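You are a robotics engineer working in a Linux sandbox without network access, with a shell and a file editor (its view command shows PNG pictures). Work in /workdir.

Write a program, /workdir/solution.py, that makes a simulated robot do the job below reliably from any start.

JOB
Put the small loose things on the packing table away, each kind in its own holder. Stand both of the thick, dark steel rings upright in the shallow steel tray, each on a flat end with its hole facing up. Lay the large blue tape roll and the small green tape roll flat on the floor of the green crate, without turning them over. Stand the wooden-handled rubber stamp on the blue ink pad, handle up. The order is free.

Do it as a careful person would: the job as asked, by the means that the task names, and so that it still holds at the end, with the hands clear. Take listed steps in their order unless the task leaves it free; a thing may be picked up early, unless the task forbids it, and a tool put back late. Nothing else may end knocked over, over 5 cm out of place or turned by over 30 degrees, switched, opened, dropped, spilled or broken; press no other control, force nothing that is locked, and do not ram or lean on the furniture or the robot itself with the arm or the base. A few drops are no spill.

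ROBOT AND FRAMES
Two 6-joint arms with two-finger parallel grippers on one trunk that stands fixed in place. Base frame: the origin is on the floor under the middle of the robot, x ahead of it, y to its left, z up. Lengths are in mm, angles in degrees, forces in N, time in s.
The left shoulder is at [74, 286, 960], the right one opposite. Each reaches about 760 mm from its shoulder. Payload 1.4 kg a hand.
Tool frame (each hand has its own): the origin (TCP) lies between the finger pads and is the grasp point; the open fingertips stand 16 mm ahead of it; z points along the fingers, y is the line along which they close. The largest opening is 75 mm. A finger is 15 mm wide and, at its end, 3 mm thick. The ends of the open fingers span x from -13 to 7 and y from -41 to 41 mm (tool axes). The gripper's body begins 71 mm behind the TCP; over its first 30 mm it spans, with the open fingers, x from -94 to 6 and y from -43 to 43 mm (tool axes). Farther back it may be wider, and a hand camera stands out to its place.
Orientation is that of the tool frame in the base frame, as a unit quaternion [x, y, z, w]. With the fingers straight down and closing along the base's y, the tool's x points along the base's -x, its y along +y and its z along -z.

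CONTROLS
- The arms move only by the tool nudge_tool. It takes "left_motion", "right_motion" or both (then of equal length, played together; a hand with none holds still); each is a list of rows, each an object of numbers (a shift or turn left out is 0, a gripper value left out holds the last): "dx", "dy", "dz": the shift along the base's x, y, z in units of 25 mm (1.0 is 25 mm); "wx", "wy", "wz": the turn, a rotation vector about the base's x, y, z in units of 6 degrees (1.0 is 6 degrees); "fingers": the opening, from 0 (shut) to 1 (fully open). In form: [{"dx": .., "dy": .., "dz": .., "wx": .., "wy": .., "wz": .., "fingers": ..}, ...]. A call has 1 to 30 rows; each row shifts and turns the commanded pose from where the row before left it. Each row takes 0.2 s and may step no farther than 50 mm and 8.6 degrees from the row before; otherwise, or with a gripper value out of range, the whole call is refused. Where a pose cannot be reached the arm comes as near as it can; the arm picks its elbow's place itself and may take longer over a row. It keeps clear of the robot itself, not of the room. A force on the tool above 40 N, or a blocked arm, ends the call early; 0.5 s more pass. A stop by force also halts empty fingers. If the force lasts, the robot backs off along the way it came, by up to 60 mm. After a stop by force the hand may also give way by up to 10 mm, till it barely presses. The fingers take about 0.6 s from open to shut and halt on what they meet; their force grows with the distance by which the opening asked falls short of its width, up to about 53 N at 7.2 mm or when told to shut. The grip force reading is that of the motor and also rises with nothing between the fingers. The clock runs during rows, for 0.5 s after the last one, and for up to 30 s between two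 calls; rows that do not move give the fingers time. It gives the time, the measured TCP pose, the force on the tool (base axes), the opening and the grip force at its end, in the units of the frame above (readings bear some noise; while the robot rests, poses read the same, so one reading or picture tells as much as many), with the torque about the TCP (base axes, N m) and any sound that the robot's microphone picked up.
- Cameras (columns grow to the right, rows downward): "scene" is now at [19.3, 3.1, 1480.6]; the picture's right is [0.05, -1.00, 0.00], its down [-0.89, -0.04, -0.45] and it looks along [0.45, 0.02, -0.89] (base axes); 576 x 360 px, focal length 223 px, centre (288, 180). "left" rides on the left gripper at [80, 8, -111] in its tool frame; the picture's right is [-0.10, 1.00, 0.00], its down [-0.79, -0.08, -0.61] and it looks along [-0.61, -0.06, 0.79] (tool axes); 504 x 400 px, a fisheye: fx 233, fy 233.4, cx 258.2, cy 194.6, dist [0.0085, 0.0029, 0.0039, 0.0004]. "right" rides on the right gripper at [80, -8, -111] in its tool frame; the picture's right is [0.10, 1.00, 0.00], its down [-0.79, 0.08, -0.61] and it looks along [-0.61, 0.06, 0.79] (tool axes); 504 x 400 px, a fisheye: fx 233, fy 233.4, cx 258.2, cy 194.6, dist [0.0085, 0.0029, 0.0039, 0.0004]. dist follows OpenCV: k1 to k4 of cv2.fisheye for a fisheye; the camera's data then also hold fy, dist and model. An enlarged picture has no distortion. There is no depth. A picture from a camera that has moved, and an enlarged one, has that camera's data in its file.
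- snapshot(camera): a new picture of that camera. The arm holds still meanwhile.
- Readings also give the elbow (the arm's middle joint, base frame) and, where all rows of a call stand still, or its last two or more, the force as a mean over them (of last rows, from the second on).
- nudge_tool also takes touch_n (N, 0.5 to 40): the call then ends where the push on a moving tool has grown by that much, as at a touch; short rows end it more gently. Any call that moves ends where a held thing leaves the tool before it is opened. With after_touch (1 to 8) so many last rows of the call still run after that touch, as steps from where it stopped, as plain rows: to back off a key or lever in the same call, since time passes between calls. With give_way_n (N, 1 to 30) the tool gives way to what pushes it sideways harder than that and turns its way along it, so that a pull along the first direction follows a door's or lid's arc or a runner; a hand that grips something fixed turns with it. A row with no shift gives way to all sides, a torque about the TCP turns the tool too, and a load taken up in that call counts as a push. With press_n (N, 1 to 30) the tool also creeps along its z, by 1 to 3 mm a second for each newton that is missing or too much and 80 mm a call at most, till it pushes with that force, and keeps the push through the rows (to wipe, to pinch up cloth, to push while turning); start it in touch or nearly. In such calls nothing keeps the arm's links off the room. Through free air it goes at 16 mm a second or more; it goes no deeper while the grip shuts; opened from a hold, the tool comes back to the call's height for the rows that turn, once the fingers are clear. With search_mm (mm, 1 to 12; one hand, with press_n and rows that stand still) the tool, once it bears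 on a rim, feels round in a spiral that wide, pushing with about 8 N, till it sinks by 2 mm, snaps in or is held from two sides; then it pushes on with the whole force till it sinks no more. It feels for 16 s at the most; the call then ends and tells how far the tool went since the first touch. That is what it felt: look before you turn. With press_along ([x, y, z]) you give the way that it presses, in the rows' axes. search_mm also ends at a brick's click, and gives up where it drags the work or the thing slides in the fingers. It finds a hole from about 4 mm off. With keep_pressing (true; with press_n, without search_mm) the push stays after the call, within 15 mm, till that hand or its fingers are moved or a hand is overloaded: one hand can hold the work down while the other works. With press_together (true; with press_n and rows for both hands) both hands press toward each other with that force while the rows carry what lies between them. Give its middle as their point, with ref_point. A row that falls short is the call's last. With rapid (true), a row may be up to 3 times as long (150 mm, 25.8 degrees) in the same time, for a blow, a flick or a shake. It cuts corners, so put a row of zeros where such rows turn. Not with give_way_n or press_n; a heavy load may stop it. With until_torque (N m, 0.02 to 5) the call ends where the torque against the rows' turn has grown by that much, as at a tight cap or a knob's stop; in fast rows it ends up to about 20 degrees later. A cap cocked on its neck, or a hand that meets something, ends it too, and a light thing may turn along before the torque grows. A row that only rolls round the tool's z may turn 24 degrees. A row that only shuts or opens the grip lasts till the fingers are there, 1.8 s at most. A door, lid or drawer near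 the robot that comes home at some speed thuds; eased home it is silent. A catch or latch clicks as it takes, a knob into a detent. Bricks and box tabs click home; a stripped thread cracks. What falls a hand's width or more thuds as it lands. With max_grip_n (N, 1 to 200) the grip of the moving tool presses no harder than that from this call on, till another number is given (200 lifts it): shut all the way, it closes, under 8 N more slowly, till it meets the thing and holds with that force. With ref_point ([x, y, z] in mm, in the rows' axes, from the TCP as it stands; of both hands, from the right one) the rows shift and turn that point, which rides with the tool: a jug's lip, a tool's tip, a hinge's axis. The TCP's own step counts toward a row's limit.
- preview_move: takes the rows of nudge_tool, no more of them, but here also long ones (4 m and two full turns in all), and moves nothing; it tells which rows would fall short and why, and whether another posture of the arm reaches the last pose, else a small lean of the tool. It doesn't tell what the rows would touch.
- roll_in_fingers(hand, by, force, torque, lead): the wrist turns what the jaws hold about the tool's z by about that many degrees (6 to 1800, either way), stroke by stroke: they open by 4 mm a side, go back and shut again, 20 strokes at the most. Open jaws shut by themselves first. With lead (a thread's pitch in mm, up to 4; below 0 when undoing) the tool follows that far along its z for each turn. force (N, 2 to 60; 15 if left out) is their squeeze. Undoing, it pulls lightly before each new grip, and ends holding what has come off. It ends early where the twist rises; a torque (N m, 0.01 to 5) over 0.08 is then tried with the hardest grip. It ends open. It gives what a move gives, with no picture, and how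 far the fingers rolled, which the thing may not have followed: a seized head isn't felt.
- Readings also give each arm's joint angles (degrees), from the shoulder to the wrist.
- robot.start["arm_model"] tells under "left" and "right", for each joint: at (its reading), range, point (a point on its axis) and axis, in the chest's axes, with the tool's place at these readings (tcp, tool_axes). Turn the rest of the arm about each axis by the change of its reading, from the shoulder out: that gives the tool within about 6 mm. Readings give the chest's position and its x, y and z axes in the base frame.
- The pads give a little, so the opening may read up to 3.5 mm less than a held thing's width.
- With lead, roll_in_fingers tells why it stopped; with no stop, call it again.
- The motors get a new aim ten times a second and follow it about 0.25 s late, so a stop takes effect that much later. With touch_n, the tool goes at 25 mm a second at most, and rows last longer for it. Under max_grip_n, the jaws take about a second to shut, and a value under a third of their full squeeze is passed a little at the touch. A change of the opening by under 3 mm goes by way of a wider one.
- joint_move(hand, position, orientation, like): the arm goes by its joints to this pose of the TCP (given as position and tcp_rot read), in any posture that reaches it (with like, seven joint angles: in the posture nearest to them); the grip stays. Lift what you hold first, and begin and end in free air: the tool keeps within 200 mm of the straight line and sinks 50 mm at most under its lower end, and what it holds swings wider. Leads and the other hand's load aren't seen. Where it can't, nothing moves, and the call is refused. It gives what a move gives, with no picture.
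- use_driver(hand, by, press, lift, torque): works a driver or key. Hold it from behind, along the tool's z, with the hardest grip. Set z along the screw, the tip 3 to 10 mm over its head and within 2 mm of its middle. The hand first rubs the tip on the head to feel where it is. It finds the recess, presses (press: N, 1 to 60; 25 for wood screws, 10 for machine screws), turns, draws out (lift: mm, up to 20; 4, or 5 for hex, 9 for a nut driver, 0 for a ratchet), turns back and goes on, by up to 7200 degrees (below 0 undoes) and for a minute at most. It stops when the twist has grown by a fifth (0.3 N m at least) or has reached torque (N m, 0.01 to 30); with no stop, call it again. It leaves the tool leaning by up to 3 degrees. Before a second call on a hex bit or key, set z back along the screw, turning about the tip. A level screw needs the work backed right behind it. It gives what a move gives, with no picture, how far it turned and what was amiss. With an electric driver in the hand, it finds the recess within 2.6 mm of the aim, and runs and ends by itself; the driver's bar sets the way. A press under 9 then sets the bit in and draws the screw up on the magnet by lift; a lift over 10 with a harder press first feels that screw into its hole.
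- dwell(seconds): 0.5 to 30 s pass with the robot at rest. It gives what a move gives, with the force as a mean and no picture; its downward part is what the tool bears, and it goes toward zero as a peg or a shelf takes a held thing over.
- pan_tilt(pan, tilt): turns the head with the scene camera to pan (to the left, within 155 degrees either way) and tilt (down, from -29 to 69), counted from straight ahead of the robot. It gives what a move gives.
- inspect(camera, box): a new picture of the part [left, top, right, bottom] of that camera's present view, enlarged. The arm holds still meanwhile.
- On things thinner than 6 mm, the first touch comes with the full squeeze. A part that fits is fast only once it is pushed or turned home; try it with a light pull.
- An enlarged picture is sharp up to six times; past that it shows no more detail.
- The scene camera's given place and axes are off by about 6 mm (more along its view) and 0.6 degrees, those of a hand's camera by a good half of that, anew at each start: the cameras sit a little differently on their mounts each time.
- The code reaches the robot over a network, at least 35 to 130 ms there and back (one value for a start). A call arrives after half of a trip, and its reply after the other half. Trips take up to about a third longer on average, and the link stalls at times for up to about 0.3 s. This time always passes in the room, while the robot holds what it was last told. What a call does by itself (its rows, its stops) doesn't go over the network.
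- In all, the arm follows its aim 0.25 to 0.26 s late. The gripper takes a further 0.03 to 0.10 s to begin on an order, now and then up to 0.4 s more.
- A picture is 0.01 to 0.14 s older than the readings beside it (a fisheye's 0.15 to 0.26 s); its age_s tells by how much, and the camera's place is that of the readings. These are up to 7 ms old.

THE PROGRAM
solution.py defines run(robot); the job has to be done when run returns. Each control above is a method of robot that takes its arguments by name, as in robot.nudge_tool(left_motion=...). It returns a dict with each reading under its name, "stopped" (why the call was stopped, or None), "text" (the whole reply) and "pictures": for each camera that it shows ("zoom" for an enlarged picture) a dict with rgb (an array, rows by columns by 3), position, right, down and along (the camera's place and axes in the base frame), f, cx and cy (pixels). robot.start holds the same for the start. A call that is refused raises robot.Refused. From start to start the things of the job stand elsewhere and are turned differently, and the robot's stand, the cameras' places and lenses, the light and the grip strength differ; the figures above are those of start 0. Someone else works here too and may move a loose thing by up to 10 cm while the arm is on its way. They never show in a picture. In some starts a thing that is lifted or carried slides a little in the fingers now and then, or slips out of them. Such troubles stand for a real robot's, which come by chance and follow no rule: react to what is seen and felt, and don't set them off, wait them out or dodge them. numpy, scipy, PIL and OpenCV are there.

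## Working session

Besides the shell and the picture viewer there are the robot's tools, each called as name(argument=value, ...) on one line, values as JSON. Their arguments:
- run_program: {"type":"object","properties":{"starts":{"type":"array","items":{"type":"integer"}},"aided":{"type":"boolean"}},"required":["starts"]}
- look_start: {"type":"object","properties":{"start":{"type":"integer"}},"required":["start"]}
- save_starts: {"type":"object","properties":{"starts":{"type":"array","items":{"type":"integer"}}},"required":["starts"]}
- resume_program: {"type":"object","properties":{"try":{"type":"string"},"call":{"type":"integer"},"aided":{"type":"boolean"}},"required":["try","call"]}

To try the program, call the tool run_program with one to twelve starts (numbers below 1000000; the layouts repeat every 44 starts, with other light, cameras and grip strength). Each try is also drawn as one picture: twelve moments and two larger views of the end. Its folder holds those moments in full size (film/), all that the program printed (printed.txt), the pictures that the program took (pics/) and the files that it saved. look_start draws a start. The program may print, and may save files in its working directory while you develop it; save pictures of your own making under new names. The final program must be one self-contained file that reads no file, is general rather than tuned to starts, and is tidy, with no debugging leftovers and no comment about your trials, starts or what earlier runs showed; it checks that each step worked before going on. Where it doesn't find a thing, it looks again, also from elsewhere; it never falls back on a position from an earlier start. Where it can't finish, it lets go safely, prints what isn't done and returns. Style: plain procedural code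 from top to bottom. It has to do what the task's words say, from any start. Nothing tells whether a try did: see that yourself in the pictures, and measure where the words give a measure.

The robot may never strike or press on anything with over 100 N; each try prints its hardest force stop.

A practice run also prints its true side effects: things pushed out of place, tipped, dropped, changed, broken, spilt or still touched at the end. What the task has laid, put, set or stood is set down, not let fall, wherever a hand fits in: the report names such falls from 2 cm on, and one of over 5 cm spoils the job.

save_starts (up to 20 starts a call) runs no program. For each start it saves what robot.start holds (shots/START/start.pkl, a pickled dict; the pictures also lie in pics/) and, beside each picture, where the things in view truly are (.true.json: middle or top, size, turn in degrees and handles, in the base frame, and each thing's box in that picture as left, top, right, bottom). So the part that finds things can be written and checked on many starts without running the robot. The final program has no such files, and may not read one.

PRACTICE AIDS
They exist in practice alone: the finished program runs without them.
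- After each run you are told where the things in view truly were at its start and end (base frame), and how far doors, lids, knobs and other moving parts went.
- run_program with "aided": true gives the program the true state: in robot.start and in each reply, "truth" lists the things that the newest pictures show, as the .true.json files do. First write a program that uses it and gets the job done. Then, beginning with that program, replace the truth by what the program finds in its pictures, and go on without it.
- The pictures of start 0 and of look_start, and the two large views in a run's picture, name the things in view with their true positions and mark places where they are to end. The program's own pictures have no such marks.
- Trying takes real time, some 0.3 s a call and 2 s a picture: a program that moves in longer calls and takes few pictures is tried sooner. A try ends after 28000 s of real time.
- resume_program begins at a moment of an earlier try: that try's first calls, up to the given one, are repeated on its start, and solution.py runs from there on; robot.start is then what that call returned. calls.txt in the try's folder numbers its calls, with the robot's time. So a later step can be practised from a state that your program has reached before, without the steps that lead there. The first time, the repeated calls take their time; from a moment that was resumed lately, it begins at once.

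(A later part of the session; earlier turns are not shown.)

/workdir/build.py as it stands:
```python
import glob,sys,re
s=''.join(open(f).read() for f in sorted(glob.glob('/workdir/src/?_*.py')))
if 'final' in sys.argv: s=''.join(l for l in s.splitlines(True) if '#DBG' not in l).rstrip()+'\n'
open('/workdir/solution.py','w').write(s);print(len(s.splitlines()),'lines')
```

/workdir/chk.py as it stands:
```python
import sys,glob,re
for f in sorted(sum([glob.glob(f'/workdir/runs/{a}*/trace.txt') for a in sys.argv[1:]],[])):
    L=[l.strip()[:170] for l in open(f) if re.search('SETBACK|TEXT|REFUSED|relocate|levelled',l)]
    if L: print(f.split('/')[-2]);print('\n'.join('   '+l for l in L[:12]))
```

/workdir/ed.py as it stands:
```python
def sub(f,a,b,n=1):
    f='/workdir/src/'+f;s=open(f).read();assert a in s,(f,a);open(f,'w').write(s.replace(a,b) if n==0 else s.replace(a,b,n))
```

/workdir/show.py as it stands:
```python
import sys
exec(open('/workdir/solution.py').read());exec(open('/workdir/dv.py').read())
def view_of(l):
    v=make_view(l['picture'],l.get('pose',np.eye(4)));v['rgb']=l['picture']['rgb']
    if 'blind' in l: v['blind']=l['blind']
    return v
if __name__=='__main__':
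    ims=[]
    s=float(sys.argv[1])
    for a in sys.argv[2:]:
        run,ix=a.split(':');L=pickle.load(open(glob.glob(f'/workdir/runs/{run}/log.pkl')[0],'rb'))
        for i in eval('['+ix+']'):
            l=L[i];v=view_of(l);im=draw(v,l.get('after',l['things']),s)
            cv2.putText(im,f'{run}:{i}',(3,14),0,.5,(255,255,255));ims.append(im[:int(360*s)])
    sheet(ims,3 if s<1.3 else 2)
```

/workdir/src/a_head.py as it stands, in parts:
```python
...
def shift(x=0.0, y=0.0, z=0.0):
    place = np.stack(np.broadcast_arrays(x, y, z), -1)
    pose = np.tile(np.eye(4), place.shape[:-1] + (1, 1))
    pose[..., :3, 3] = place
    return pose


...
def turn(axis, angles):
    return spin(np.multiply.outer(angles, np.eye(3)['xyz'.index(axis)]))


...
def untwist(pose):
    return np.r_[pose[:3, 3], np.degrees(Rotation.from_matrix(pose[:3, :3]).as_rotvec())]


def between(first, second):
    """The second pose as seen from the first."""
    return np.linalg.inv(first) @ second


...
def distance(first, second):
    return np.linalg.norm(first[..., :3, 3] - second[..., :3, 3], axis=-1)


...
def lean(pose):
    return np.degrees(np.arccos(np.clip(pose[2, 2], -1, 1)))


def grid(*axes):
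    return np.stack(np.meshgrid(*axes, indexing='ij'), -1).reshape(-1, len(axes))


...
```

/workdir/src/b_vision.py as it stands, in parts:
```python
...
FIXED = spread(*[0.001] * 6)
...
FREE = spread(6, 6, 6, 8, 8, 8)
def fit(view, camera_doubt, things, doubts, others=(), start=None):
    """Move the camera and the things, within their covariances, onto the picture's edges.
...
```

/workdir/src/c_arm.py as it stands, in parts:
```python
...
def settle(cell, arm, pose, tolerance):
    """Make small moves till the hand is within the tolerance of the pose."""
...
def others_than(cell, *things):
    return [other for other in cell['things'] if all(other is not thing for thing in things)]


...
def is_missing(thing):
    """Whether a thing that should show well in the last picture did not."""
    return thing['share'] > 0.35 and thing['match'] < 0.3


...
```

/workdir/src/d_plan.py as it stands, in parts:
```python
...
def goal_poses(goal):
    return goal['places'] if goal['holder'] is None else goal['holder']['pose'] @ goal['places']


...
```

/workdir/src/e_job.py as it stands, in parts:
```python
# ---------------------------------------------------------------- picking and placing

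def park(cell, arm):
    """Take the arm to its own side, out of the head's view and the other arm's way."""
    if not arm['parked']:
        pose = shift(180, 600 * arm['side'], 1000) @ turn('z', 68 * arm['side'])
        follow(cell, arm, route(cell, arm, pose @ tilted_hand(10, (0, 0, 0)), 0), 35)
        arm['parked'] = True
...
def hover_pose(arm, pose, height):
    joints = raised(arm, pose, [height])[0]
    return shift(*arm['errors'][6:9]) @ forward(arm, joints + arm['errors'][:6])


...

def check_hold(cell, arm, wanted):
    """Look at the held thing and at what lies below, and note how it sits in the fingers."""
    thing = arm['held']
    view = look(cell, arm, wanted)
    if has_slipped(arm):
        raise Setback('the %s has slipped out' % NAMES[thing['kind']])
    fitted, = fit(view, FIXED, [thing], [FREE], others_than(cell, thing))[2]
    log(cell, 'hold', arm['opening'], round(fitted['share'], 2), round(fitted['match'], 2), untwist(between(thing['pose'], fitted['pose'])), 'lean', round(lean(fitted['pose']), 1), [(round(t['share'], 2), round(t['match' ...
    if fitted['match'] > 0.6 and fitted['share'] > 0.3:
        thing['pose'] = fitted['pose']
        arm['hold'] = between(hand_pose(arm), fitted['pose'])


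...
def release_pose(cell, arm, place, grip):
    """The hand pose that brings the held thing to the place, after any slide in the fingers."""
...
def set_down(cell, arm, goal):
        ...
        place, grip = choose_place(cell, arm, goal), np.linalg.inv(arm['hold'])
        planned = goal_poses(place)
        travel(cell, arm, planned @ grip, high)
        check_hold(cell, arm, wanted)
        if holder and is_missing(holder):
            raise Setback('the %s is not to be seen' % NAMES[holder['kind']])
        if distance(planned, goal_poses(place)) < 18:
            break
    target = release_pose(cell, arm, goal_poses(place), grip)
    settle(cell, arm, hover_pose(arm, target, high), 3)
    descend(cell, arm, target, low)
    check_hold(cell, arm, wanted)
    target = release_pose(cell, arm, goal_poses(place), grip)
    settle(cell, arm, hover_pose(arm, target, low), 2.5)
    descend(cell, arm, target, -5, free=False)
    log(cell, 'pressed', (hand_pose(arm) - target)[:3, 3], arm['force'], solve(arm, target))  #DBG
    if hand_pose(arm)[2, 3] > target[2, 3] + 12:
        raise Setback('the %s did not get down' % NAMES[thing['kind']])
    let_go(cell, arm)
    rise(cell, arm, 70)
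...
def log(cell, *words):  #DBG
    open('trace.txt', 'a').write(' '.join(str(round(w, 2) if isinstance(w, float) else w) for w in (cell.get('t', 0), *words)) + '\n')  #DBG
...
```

```bash
cd /workdir && python3 chk.py 018; sed -n '/CARRY blue/,$p' runs/018_start29/trace.txt | cut -c1-215 | sed 's/np.float64//g' | head -62
```

```text
018_start22
   170.2 levelled 5.1 6.7
018_start28
   164.3 TEXT 9 ['stopped in row 9 (left hand): the held thing left the tool; the commanded pose is now the measured one'] [ 35.4  14.4 141.  -22.1  93.3   5. ] [ 35.4  13.6
   164.3 SETBACK stopped in row 9 (left hand): the held thing left the tool; the commanded pose is now the measured one
   228.0 relocate green [390.1 215.5 750. ] 1.0 0.0 (array([394.3, 304.8, 749.9]), np.float64(0.86))
   228.0 SETBACK the green tape roll has been moved
018_start29
   163.4 SETBACK the blue tape roll did not get down
   177.7 SETBACK the blue tape roll did not get down
   190.7 SETBACK the blue tape roll did not get down
   224.0 relocate blue [586.9  71.9 750. ] 0.95 0.02 None
   224.0 SETBACK the blue tape roll is not to be seen
   264.3 levelled 5.3 9.15
   271.7 levelled 7.95 14.13
018_start30
   157.2 relocate blue [403.6   6.  750. ] 0.85 0.0 (array([444.7,  72.3, 750. ]), np.float64(1.0))
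   157.2 SETBACK the blue tape roll has been moved
131.4 CARRY blue crate 15.51
131.4 GRASP blue right [ 366.8 -192.6  769.4] (array([ 22.2,  19.2, 145.6, -16.2,  95.6,   5.7]), (305.3112476447963), (9.44371694383048))
137.8 look 19 right [ 365.3 -192.3  855.3] corr [ 1.8  0.8  0.1 -0.3  0.1 -0.2] cr0.3/0.9 pa0.6/0.9 tr0.8/0.9 bl1.0/1.0 gr0.7/0.8 st1.0/0.5 bu1.0/0.9 bu1.0/1.0
140.7 look 20 right [ 365.4 -191.9  801. ] corr [ 0.2 -0.3 -0.4  0.   0.   0. ] cr0.2/1.0 pa0.6/0.7 tr0.7/0.9 bl0.9/1.0 gr0.6/0.6 st1.0/0.2 bu0.9/1.0 bu0.9/0.9
143.6 down [ 0.3 -0.1 -0.9 -0.2 -0.2  0. ] [ 0.1 -0.8  2.5]
143.6 look 21 right [ 364.2 -192.8  769.7] corr [ 0.6 -0.5 -0.1 -0.   0.1  0.1] cr0.1/0.7 pa0.6/0.7 tr0.6/0.9 bl0.8/1.0 gr0.5/0.5 st1.0/0.3 bu0.8/0.9 bu0.9/0.6
143.6 error [-0.7 -1.1  0.3]
145.7 width 18.3
148.2 place [-50.2 -19.    9. ] 14.54 9.65
153.4 look 22 right [ 652.  -215.4  924.8] corr [ 1.9 -0.7  4.8  0.2  0.2 -0.1] cr0.3/1.0
153.4 hold 15.0 0.74 0.22 [ -1.9   0.9  -6.  -15.2   8.4   0.3] lean 15.7 [((0.31), (1.0))]
160.5 look 23 right [ 648.3 -213.9  808.1] corr [ 0. -0.  0. -0. -0. -0.] 
160.5 hold 15.0 0.66 0.1 [-3.9 -1.7  2.  -3.4  4.3  0.4] lean 5.5 [((0.0), (0.0))]
163.4 pressed [11.2  2.5 18.9] [-3.3 -1.2  4.7] (array([10.4, 64.7, 56. , 28. , 99. , 10.7]), (35.56365037083714), (41.98789093433569))
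163.4 SETBACK the blue tape roll did not get down
164.3 place [570.  60. 750.] 2.94 2.5
170.9 look 24 right [569.7  10.9 826.3] corr [ 2.3 -0.7  1.6  0.   0.  -0. ] cr0.6/0.6 pa0.4/1.0 st1.0/0.5
170.9 hold 15.0 0.75 0.2 [ -1.9   1.   -6.7 -13.6   9.8  -0.2] lean 17.0 []
174.9 look 25 right [571.8  12.8 796.3] corr [-1.  -1.  -1.   0.1 -0.  -0. ] cr0.6/0.9 pa0.1/0.4 st1.0/0.5
174.9 hold 15.0 0.74 0.22 [ -1.9   0.8  -6.5 -14.    9.5   0.4] lean 16.8 []
177.7 pressed [ 8.8  5.6 20. ] [-2.1 -2.1  5.8] (array([ 34.2,  69.4,  48.1,  32.4, 103.3,  17.6]), (23.61715736059932), (34.09337998236803))
177.7 SETBACK the blue tape roll did not get down
178.6 place [570.  60. 750.] 0.7 0.26
180.6 look 26 right [567.6   9.6 818.3] corr [ 1.8 -0.3  1.   0.   0.2 -0.1] cr0.5/0.6 pa0.2/0.7 st1.0/0.5
180.6 hold 15.0 0.74 0.22 [ -2.    0.8  -6.5 -14.4   9.2   0.4] lean 18.2 []
184.9 look 27 right [574.3  14.9 799.5] corr [-0.9 -0.1 -0.4  0.  -0.1 -0. ] cr0.6/0.9 pa0.1/0.4 st1.0/0.4
184.9 hold 15.0 0.74 0.22 [ -1.9   0.8  -6.4 -14.4   9.3   0.4] lean 16.1 []
190.7 pressed [ 8.1  6.3 18.7] [-3.3 -1.5  5.3] (array([ 34.2,  69.4,  48. ,  32.5, 103.3,  17.7]), (23.498395559564074), (33.953476798721645))
190.7 SETBACK the blue tape roll did not get down
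209.0 survey 28 cr[ 609.1 -180.5]1.0/1.0 pa[527. 251.]0.9/1.0 tr[ 491.9 -377.1]0.9/0.9 bl[589.1  73.5]1.0/1.0 gr[290.5 -22.3]1.0/1.0 st[547.7 217.9]1.0/0.8 bu[ 449.  -379.1]1.0/0.8 bu[ 546.7 -379.8]1.0/0.8
209.0 station in place 6.99
209.0 station [0. 0.] 6.99
209.0 CARRY blue crate 15.4
209.0 GRASP blue right [590.2  26.  768.1] (array([ 35.5,  68.2,  55.5,  16.9, 107.7,  16.3]), (34.672851665102826), (41.48572571510947))
220.8 look 29 right [591.8  29.  857.4] corr [-1.2 -0.1  1.3 -0.1 -0.2  0.2] cr0.5/0.7 pa0.3/0.9 bl1.0/1.0 st0.8/0.4
224.0 relocate blue [586.9  71.9 750. ] 0.95 0.02 None
224.0 look 30 right [587.7  26.1 803.2] corr [-0.4  0.4 -0.4  0.  -0.  -0.1] cr0.5/0.9 bl1.0/0.0 st0.9/0.4
224.0 SETBACK the blue tape roll is not to be seen
238.2 survey 31 cr[ 609.1 -180.6]1.0/1.0 pa[527.1 250.8]0.9/1.0 tr[ 491.9 -377.1]0.9/1.0 gr[290.5 -22.3]1.0/1.0 st[547.7 217.9]1.0/0.8 bu[ 449.  -379.1]1.0/0.8 bu[ 546.7 -379.8]1.0/0.8 bl[493.2  67.6]1.0/1.0
238.2 station in place 6.89
238.2 station [0. 0.] 6.89
238.2 CARRY blue crate 15.3
238.2 GRASP blue right [502.   20.9 768.1] (array([ 39.7,  50.7,  91.2,  -2.1, 104.3,  12.4]), (114.66660415474723), (63.78181541762811))
248.2 look 32 right [502.8  21.2 854.9] corr [-0.  -0.2 -0.3 -0.  -0.  -0.1] cr0.5/0.7 pa0.7/0.9 st1.0/0.5 bl1.0/1.0
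251.2 look 33 right [501.3  20.8 801.4] corr [-0.5 -0.3  0.2 -0.   0.1 -0.2] cr0.5/0.9 pa0.6/0.9 st1.0/0.5 bl1.0/1.0
254.5 down [-2.3  0.5 -0.6 -0.   0.   0.1] [ 0.6 -0.1  1.5]
254.5 look 34 right [501.9  21.6 769.4] corr [ 0.8 -0.6  0.3  0.1  0.1 -0. ] cr0.3/0.9 pa0.5/0.8 st0.9/0.1 bl0.8/0.9
254.5 error [ 1.2 -0.   1.3]
256.3 width 17.8
259.0 place [-67. -19.   9.] 14.06 10.24
264.3 look 35 right [ 644.5 -199.8  932.6] corr [ 0.6  3.2 -1.1 -0.3 -0.1  0.1] cr0.4/1.0
264.3 hold 16.9 0.68 1.0 [-0.7 -1.9 -1.   1.8 -5.   0.1] lean 6.4 [((0.36), (0.98))]
264.3 levelled 5.3 9.15
271.7 look 36 right [ 649.  -205.4  809.7] corr [ 0. -0.  0. -0.  0. -0.] 
271.7 hold 16.6 0.69 1.0 [ 1.3  0.7 -0.2  1.2 -2.4 -0.4] lean 2.7 [((0.0), (0.0))]
271.7 levelled 7.95 14.13
277.8 unsettled [ 0.2 -0.3  0.3  0.1  0.1 -0. ]
280.7 pressed [1.3 0.9 2.6] [-4.5 -1.8  2.4] (array([ 14.5,  73. ,  37.5,  46.7, 117.6,  41.2]), (11.55947651593192), (23.477031277307802))
284.9 look 37 right [ 648.8 -205.   842.6] corr [ 1.1 -0.6 -1.3 -0.1  0.1  0. ] bl1.0/1.0
284.9 set blue [0.7 2.7 0. ] 1.0 0.97
284.9 flat 0.22 -0.14 0.97
284.9 CARRY green crate 6.9
```

```bash
cd /workdir && grep -B7 -A6 " STOP" runs/018_start28/trace.txt | cut -c1-200| sed 's/np.float64//g'; grep -h " flat" runs/018*/trace.txt | awk '{print $3,$4,$5}' | sort -n | tail -8; sed -n '/GRASP stamp/,/flat/p' runs/018_start25/trace.txt | cut -c1-200 | sed 's/np.float64//g'
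```

```text
153.4 look 19 left [381.2  98.2 850.7] corr [ 3.9  4.7  0.3 -0.4  0.7  0.4] cr0.7/0.7 pa0.4/0.7 tr0.5/0.5 bl1.0/1.0 gr0.6/1.0 st0.5/0.5 bu0.6/0.7 bu0.9/0.6
156.4 look 20 left [381.4  91.2 799.2] corr [-0.1 -0.1  0.3  0.  -0.   0. ] cr0.4/0.7 pa0.4/0.7 tr0.5/0.7 bl0.9/1.0 gr0.6/1.0 st0.3/0.2 bu0.3/0.3 bu0.8/0.6
159.7 down [ 0.2 -0.5 -0.6  0.1  0.1  0.2] [0.4 1.7 2. ]
159.7 look 21 left [379.1  91.7 768.3] corr [ 0.2 -0.1  0.1  0.  -0.   0.1] cr0.3/0.1 tr0.1/0.2 bl0.8/0.8 gr0.7/0.9 st0.2/0.2 bu0.2/0.8
159.7 error [-0.6  0.2  0.1]
161.4 width 18.7
164.3 TEXT 9 ['stopped in row 9 (left hand): the held thing left the tool; the commanded pose is now the measured one'] [ 35.4  14.4 141.  -22.1  93.3   5. ] [ 35.4  13.6 140.5 -22.6  93.2   5. ]
164.3 STOP stopped in row 9 (left hand): the held thing left the tool; the commanded pose is now the measured one 0.0 [376.5  95.  814.4]
164.3 SETBACK stopped in row 9 (left hand): the held thing left the tool; the commanded pose is now the measured one
175.8 survey 22 cr[569.7  74.9]1.0/1.0 pa[561.2 328. ]0.8/0.9 tr[ 544.4 -233. ]1.0/0.8 gr[388.  214.6]1.0/1.0 st[596.4 336.9]1.0/0.9 bu[ 547.  -199.2]1.0/0.8 bu[ 566.3 -275.5]1.0/0.8 bl[359.4  56.2]1.
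175.8 station in place 6.15
175.8 station [0. 0.] 6.15
175.8 CARRY blue crate 16.3
175.8 GRASP blue left [377.8 100.  768.1] (array([ 34.1,  25.4, 143.7, -36.5,  91.7,   3.7]), (300.3750927910619), (11.298144669095109))
1.32 2.69 0.69
1.49 -1.57 0.94
1.54 3.12 0.8
1.58 2.74 0.76
1.68 2.5 0.7
4.01 2.43 0.87
4.14 3.45 0.85
5.33 2.73 0.86
23.1 GRASP stamp left [376.3 352.9 808.1] (array([ -0.2,  13.8, 134.4,  12.7, 119.9,  55.3]), (260.5713835366155), (20.55968029798379))
36.8 look 1 left [370.1 356.5 893.9] corr [-0.7  8.9  0.2 -0.7 -0.   2.8] pa1.0/0.9 gr0.4/1.0 st1.0/0.9
39.8 look 2 left [376.2 352.3 848.1] corr [ 0.3  0.1  0.9  0.1  0.1 -0. ] pa1.0/0.8 gr0.5/1.0 st1.0/0.8
45.8 down [-1.  -0.3  0.2  0.2 -0.1 -0.2] [ 0.5 -0.6  2.7]
45.8 look 3 left [376.6 352.4 808.4] corr [-0.5  0.   0.5  0.1  0.1 -0. ] pa1.0/0.8 gr0.5/1.0 st1.0/0.6
45.8 error [1.5 1.9 0.3]
47.7 width 29.0
50.1 place [  0. -36.  14.] 0.13 0.0
54.4 look 4 left [657.2 365.3 877.5] corr [ 3.6 -3.6 -1.6  0.2  0.3  0. ] cr0.5/1.0 pa0.8/0.9
54.4 hold 29.0 0.73 0.84 [-1.6  0.2  0.7 -0.4  1.1 -0.3] lean 1.9 [((0.82), (0.86))]
58.5 look 5 left [665.3 370.9 853. ] corr [-0.4  0.3 -1.1 -0.  -0.   0.1] cr0.5/1.0 pa0.8/1.0
58.5 hold 29.0 0.73 0.82 [ 0.1 -0.  -0.  -0.3 -0.   0.2] lean 0.8 [((0.82), (0.97))]
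63.5 pressed [6.1 0.5 3.8] [8.6 1.  3.6] (array([-7.2, 66.4, 42.8, 35.1, 86.6, -2. ]), (15.86842430783571), (28.83345370446755))
68.2 look 6 left [669.  372.2 888. ] corr [ 1.6  0.1  0.3  0.   0.1 -0.2] cr0.5/1.0 pa0.6/1.0 st1.0/0.6
68.2 set stamp [12.1  1.3  0. ] 1.0 0.63
68.2 flat 4.14 3.45 0.85
```

```bash
cd /workdir && python3 show.py 1 018_start29:21,22,24,25,35,36
```

```text
(no output)
```

View /workdir/tmp/g.png

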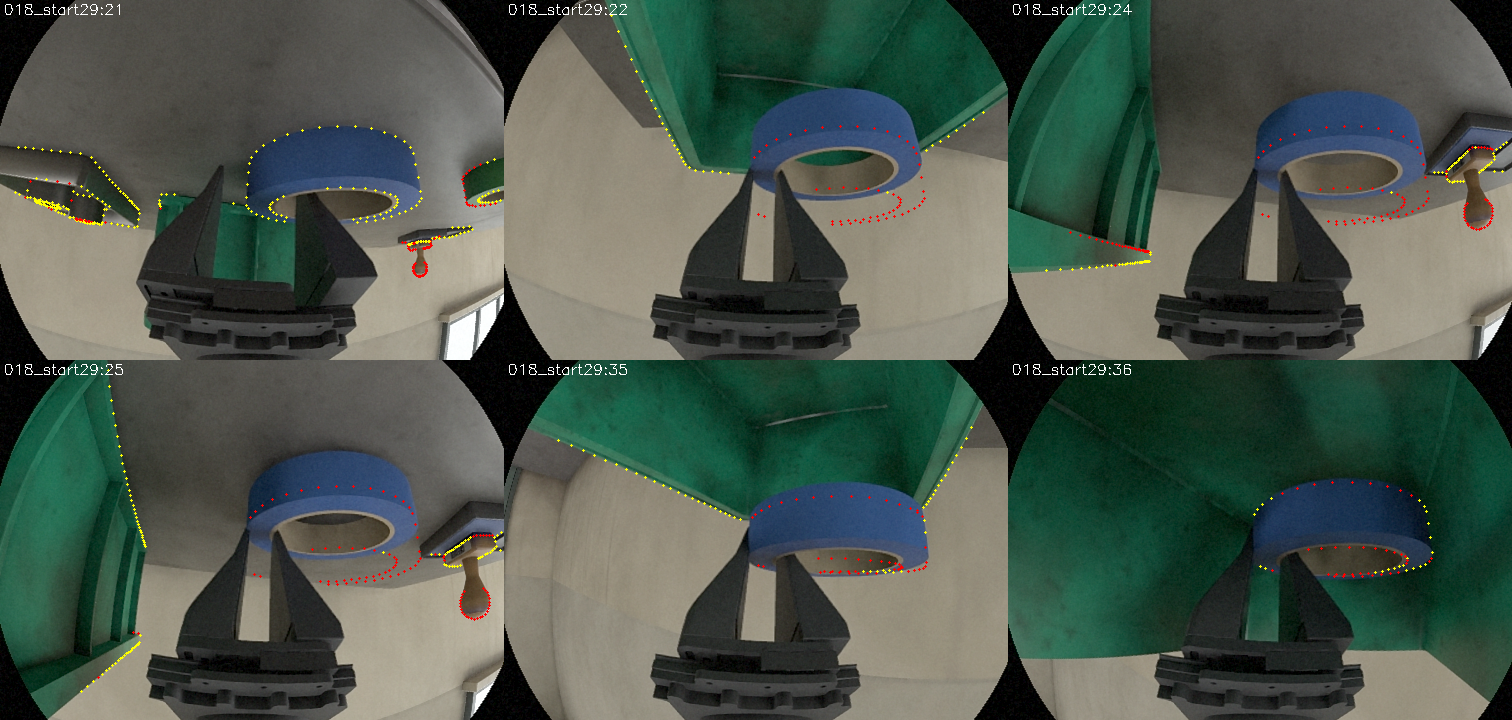

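```bash
cd /workdir && python3 - <<'E'
from ed import sub
sub('e_job.py','''def check_hold(cell, arm, wanted):''','''def fit_held(view, arm, others):
    """Fit the held thing; if it doesn't match, try again from where it may have slid to."""
    best, = fit(view, FIXED, [arm['held']], [FREE], others)[2]
    for down, x, angle in grid((10, 20, 0), (0, -10, 10), (0, -20, 20)):
        if best['match'] > 0.72:
            break
        thing = dict(arm['held'], pose=hand_pose(arm) @ shift(x, 0, down) @ turn('y', angle) @ arm['hold'])
        for _ in range(2):
            thing, = fit(view, FIXED, [thing], [FREE], others)[2]
        if thing['match'] > best['match'] + 0.1 and thing['share'] > 0.3:
            best = thing
    return best


def check_hold(cell, arm, wanted):''')
sub('e_job.py','''    fitted, = fit(view, FIXED, [thing], [FREE], others_than(cell, thing))[2]
    log(cell, 'hold\'''','''    fitted = fit_held(view, arm, others_than(cell, thing))
    log(cell, 'hold\'''')
sub('e_job.py','''    target = release_pose(cell, arm, goal_poses(place), grip)
    settle(cell, arm, hover_pose(arm, target, low), 2.5)
''','''    target = release_pose(cell, arm, goal_poses(place), grip)
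    target = shift(*-SLANT_PUSH * target[:2, 2]) @ target
    settle(cell, arm, hover_pose(arm, target, low), 2.5)
''')
sub('e_job.py','''# ---------------------------------------------------------------- picking and placing

''','''# ---------------------------------------------------------------- picking and placing

# How far fingers that point straight ahead would push a thing on as they press it down.
SLANT_PUSH = 6


''')
E
python3 build.py; cat > t9.py <<'E'
import sys
exec(open('/workdir/show.py').read().split("if __name__")[0])
for f in sorted(glob.glob(f'/workdir/runs/{sys.argv[1]}/log.pkl')):
    L=pickle.load(open(f,'rb'))
    for i,l in enumerate(L):
        arm=l['arm']
        if not arm or not arm['held'] or 'pose' not in l: continue
        v=view_of(l);held=[t for t in l['after'] if t['kind']==arm['held']['kind']]
        held=min(held,key=lambda t:distance(t['pose'],arm['held']['pose']))
        arm['held']=held;H=held['pose']@np.linalg.inv(arm['hold'])
        hand_pose=lambda a,e=None:H
        oth=[t for t in l['after'] if t is not held]
        a,=fit(v,FIXED,[held],[FREE],oth)[2]
        if a['match']>0.72: continue
        t0=time.time();b=fit_held(v,arm,oth)
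        print(f.split('/')[-2],i,held['kind'],round(a['match'],2),round(b['match'],2),round(b['share'],2),untwist(between(held['pose'],b['pose'])),'lean',round(lean(b['pose']),1),round(time.time()-t0,1))
E
OMP_NUM_THREADS=1 python3 t9.py "01[48]_*"
```

```text
1522 lines
014_start11 31 green 0.0 0.0 0.0 [ 0.  0. -0.  0. -0.  0.] lean 0.4 0.0
014_start13 33 blue 0.17 0.17 0.02 [ 0.1  0.1  0.3  0.4 -0.2  0. ] lean 5.3 0.2
014_start14 4 stamp 0.69 0.69 0.74 [-0.4 -0.6 -1.1  0.1 -0.2 -0.3] lean 0.5 0.8
014_start14 5 stamp 0.7 0.7 0.75 [-0.3 -0.1  0.1  0.2  0.  -0.1] lean 0.7 0.8
014_start15 4 stamp 0.58 0.58 0.72 [-0.1  3.1 -1.2 -2.5 -0.4 -0. ] lean 2.7 0.8
014_start16 16 bush 0.55 0.73 0.8 [ 0.8 -0.1  0.2 -0.6 -0.8 -0.1] lean 2.7 0.0
014_start16 17 bush 0.68 0.68 0.8 [ 0.3 -0.2  0.2 -0.6 -0.6 -0.1] lean 0.8 0.6
014_start16 45 green 0.0 0.0 0.0 [-0.  0.  0.  0.  0. -0.] lean 1.0 0.0
014_start17 4 stamp 0.63 0.63 0.73 [-0.  -1.  -0.6 -0.2  0.  -0.3] lean 0.3 0.8
014_start18 41 green 0.0 0.0 0.0 [-0.  0.  0. -0. -0.  0.] lean 0.7 0.1
014_start21 38 green 0.58 0.58 0.79 [0.1 0.4 0.6 0.2 0.1 0.1] lean 3.3 0.6
018_start20 4 stamp 0.67 0.67 0.76 [-0.5 -1.1 -1.   0.5  0.5 -1.6] lean 2.2 0.8
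018_start20 5 stamp 0.71 0.71 0.76 [ 0.1 -0.1  0.1 -0.1 -0.5  1.4] lean 0.5 0.8
018_start22 28 green 0.64 0.64 0.81 [-1.  -1.2 -2.1  0.1  0.2  0.4] lean 6.9 0.6
018_start23 23 blue 0.0 0.0 0.0 [ 0.  0.  0. -0. -0.  0.] lean 1.0 0.0
018_start24 23 blue 0.0 0.0 0.0 [ 0. -0.  0.  0.  0.  0.] lean 2.9 0.1
018_start25 39 green 0.0 0.0 0.0 [ 0. -0. -0.  0.  0. -0.] lean 1.0 0.0
018_start27 11 bush 0.27 0.52 0.86 [-16.5   0.2 -13.1   4.4  27.6   1.4] lean 27.7 0.6
018_start27 33 green 0.0 0.0 0.0 [ 0. -0.  0.  0.  0. -0.] lean 1.9 0.0
018_start29 22 blue 0.22 1.0 0.78 [ -3.7  -1.9 -20.3  -0.8   0.1  -0.6] lean 2.4 0.0
018_start29 23 blue 0.1 0.99 0.78 [ -3.1  -1.3 -20.5  -0.5  -0.1   0.2] lean 0.6 0.1
018_start29 24 blue 0.2 1.0 0.77 [ -4.   -1.5 -19.8  -0.5   2.   -0. ] lean 2.2 0.0
018_start29 25 blue 0.22 1.0 0.77 [ -4.   -1.5 -19.8  -0.5   2.    0.3] lean 1.8 0.0
018_start29 26 blue 0.22 1.0 0.77 [ -4.2  -1.6 -19.7  -0.5   2.4   1. ] lean 3.7 0.1
018_start29 27 blue 0.22 1.0 0.77 [ -4.1  -1.5 -19.8  -0.6   2.3  -0.2] lean 1.5 0.1
018_start29 42 green 0.0 0.0 0.0 [ 0. -0.  0.  0. -0. -0.] lean 0.9 0.1
018_start30 42 green 0.0 0.0 0.0 [ 0. -0.  0. -0. -0.  0.] lean 0.9 0.0
018_start31 39 green 0.0 0.0 0.0 [ 0.  0.  0. -0.  0.  0.] lean 0.6 0.0
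```

```bash
cd /workdir && sed -n '/CARRY bush/,/flat/p' runs/018_start27/trace.txt | cut -c1-200 | sed 's/np.float64//g' | head -18; python3 show.py 1 018_start27:10,11,12 018_start29:42 018_start23:23 018_start22:28
```

```text
65.0 CARRY bush tray 1.46
65.0 GRASP bush right [ 291.3 -366.7  770.5] (array([-16.3,  15.1, 141.2,  13.8,  90.7,   3.7]), (287.31640592292024), (13.826732064905087))
72.9 look 7 right [ 290.5 -351.1  854.9] corr [ 7.5 14.4 -0.2  1.1  3.8  0.3] cr0.5/1.0 tr0.4/0.7 bl0.8/1.0 bu1.0/0.9 bu1.0/0.9
75.9 look 8 right [ 289.9 -366.9  807.2] corr [-0.   0.9 -1.2  0.1  0.  -0.1] cr0.4/1.0 tr0.2/0.7 bl0.5/1.0 bu1.0/0.9 bu1.0/1.0
80.2 down [ 1.  -0.7  0.2 -0.1  0.2 -0. ] [1.1 0.2 1.7]
80.2 look 9 right [ 288.9 -369.4  770.2] corr [-0.8 -0.4  0.   0.  -0.   0.1] cr0.2/1.0 bl0.3/1.0 bu1.0/0.9 bu0.8/1.0
80.2 error [-0.2 -1.  -0.3]
81.9 width 44.0
84.2 place [-46.5   0.    3. ] 1.07 0.15
88.0 look 10 right [ 448.3 -407.   833.4] corr [-0.7 -2.2 -6.1 -0.   0.2 -0.1] tr0.5/1.0
88.0 hold 44.0 0.8 0.98 [ 0.1 -0.2 -0.2 -0.4 -0.1  0.4] lean 1.2 [((0.51), (0.99))]
91.7 look 11 right [ 456.4 -408.3  796.4] corr [ 0.  -0.3  0.5  0.1  0.   0. ] tr0.5/1.0
91.7 hold 44.0 0.77 0.27 [-0.8 -0.4  0.3 -1.  -1.   0.4] lean 1.9 [((0.46), (0.98))]
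96.0 pressed [ 0.1 -1.   3. ] [-0.4  0.   3.1] (array([-20.1,  41.1,  97.2,  33.8,  97.8,  65.2]), (130.3751070881853), (52.80211535683888))
100.3 look 12 right [ 453.1 -405.6  843.1] corr [ 1.  -0.4 -0.3  0.1  0.1 -0.1] tr0.6/0.9 bu1.0/0.7
100.3 set bush [ 2.7 -0.3  0. ] 1.0 0.73
100.3 flat 1.3 1.77 0.73
100.3 CARRY bush tray 0.64
```

View /workdir/tmp/g.png

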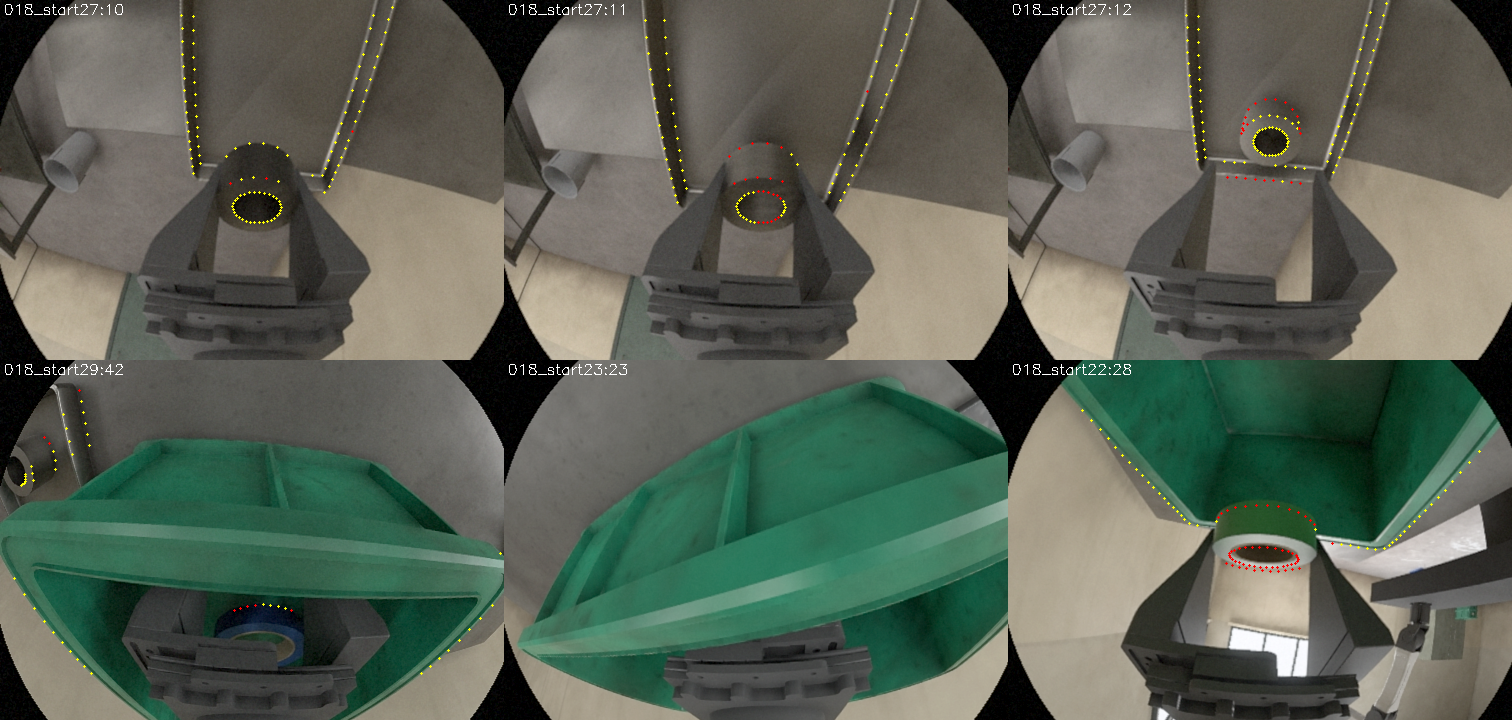

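```bash
cd /workdir && python3 - <<'E'
from ed import sub
sub('e_job.py',"if thing['match'] > best['match'] + 0.1 and thing['share'] > 0.3:","if thing['match'] > max(0.75, best['match']) and thing['share'] > 0.3:")
E
python3 build.py; cat > t10.py <<'E'
import glob,re,sys,collections,numpy as np
M=collections.defaultdict(list)
for f in sorted(sum([glob.glob(f'/workdir/runs/{a}*/trace.txt') for a in sys.argv[1:]],[])):
    k=None;n=9
    for l in open(f):
        w=l.split()
        if w[1]=='GRASP': k=w[2];n=0
        if w[1]=='look' and n<3:
            n+=1;c=[(float(a),float(b)) for a,b in re.findall(k[:2]+r'(\d\.\d)/(\d\.\d)',l)]
            if c and k!='bush': M[k,n].append(max(c))
            elif c: M[k,n].append(max(c,key=lambda x:(x[0],-x[1])))
        if w[1]=='set': M[w[2],'set'].append((float(w[-2]),float(w[-1])))
        if w[1]=='survey':
            for kk,a,b in re.findall(r'(\w\w)\[[^\]]*\](\d\.\d)/(\d\.\d)',l): M[kk,'head'].append((float(a),float(b)))
for k in sorted(M,key=str):
    A=np.array(M[k]);A=A[A[:,0]>.35];print(k,len(A),np.sort(A[:,1])[:10])
E
python3 t10.py 013 014 018
```

```text
1522 lines
('bl', 'head') 75 [0.9 0.9 0.9 1.  1.  1.  1.  1.  1.  1. ]
('blue', 'set') 53 [0.85 0.86 0.86 0.89 0.89 0.89 0.89 0.9  0.9  0.9 ]
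('blue', 1) 63 [0.9 0.9 1.  1.  1.  1.  1.  1.  1.  1. ]
('blue', 2) 63 [0.  0.9 0.9 0.9 1.  1.  1.  1.  1.  1. ]
('blue', 3) 55 [0.8 0.9 0.9 0.9 0.9 0.9 1.  1.  1.  1. ]
('bu', 'head') 158 [0.8 0.8 0.8 0.8 0.8 0.8 0.8 0.8 0.8 0.8]
('bush', 'set') 64 [0.65 0.69 0.69 0.7  0.7  0.71 0.72 0.72 0.72 0.72]
('bush', 1) 64 [0.9 0.9 0.9 0.9 0.9 0.9 0.9 0.9 0.9 0.9]
('bush', 2) 64 [0.7 0.8 0.8 0.8 0.8 0.8 0.9 0.9 0.9 0.9]
('bush', 3) 64 [0.6 0.7 0.7 0.7 0.7 0.7 0.7 0.8 0.8 0.8]
('cr', 'head') 79 [0.9 0.9 0.9 1.  1.  1.  1.  1.  1.  1. ]
('crate', 1) 54 [0.8 0.9 0.9 0.9 0.9 1.  1.  1.  1.  1. ]
('crate', 2) 54 [0.8 0.8 0.8 0.8 0.8 0.9 0.9 0.9 0.9 0.9]
('crate', 3) 46 [0.6 0.6 0.8 0.8 0.8 0.8 0.8 0.8 0.8 0.8]
('gr', 'head') 64 [0.8 0.9 0.9 0.9 0.9 0.9 0.9 0.9 0.9 0.9]
('green', 'set') 31 [0.82 0.83 0.83 0.83 0.83 0.83 0.87 0.88 0.89 0.89]
('green', 1) 49 [0.9 0.9 0.9 0.9 0.9 1.  1.  1.  1.  1. ]
('green', 2) 49 [0.7 0.8 0.8 0.9 0.9 0.9 0.9 0.9 0.9 0.9]
('green', 3) 42 [0.6 0.7 0.8 0.8 0.8 0.8 0.8 0.8 0.8 0.8]
('pa', 'head') 79 [0.8 0.9 0.9 0.9 0.9 0.9 0.9 0.9 0.9 0.9]
('st', 'head') 79 [0.7 0.7 0.7 0.8 0.8 0.8 0.8 0.8 0.8 0.8]
('stamp', 'set') 31 [0.6  0.61 0.63 0.65 0.67 0.7  0.72 0.72 0.73 0.78]
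('stamp', 1) 31 [0.8 0.8 0.8 0.9 0.9 0.9 0.9 0.9 0.9 0.9]
('stamp', 2) 31 [0.7 0.8 0.8 0.8 0.9 0.9 0.9 0.9 0.9 0.9]
('stamp', 3) 31 [0.5 0.6 0.6 0.6 0.7 0.7 0.7 0.7 0.7 0.8]
('tr', 'head') 79 [0.5 0.6 0.7 0.7 0.7 0.7 0.7 0.7 0.7 0.7]
```

```bash
cd /workdir && python3 - <<'E'
from ed import sub
sub('c_arm.py',"thing['match'] < 0.3","thing['match'] < 0.25")
E
python3 build.py
```

```text
1522 lines
```

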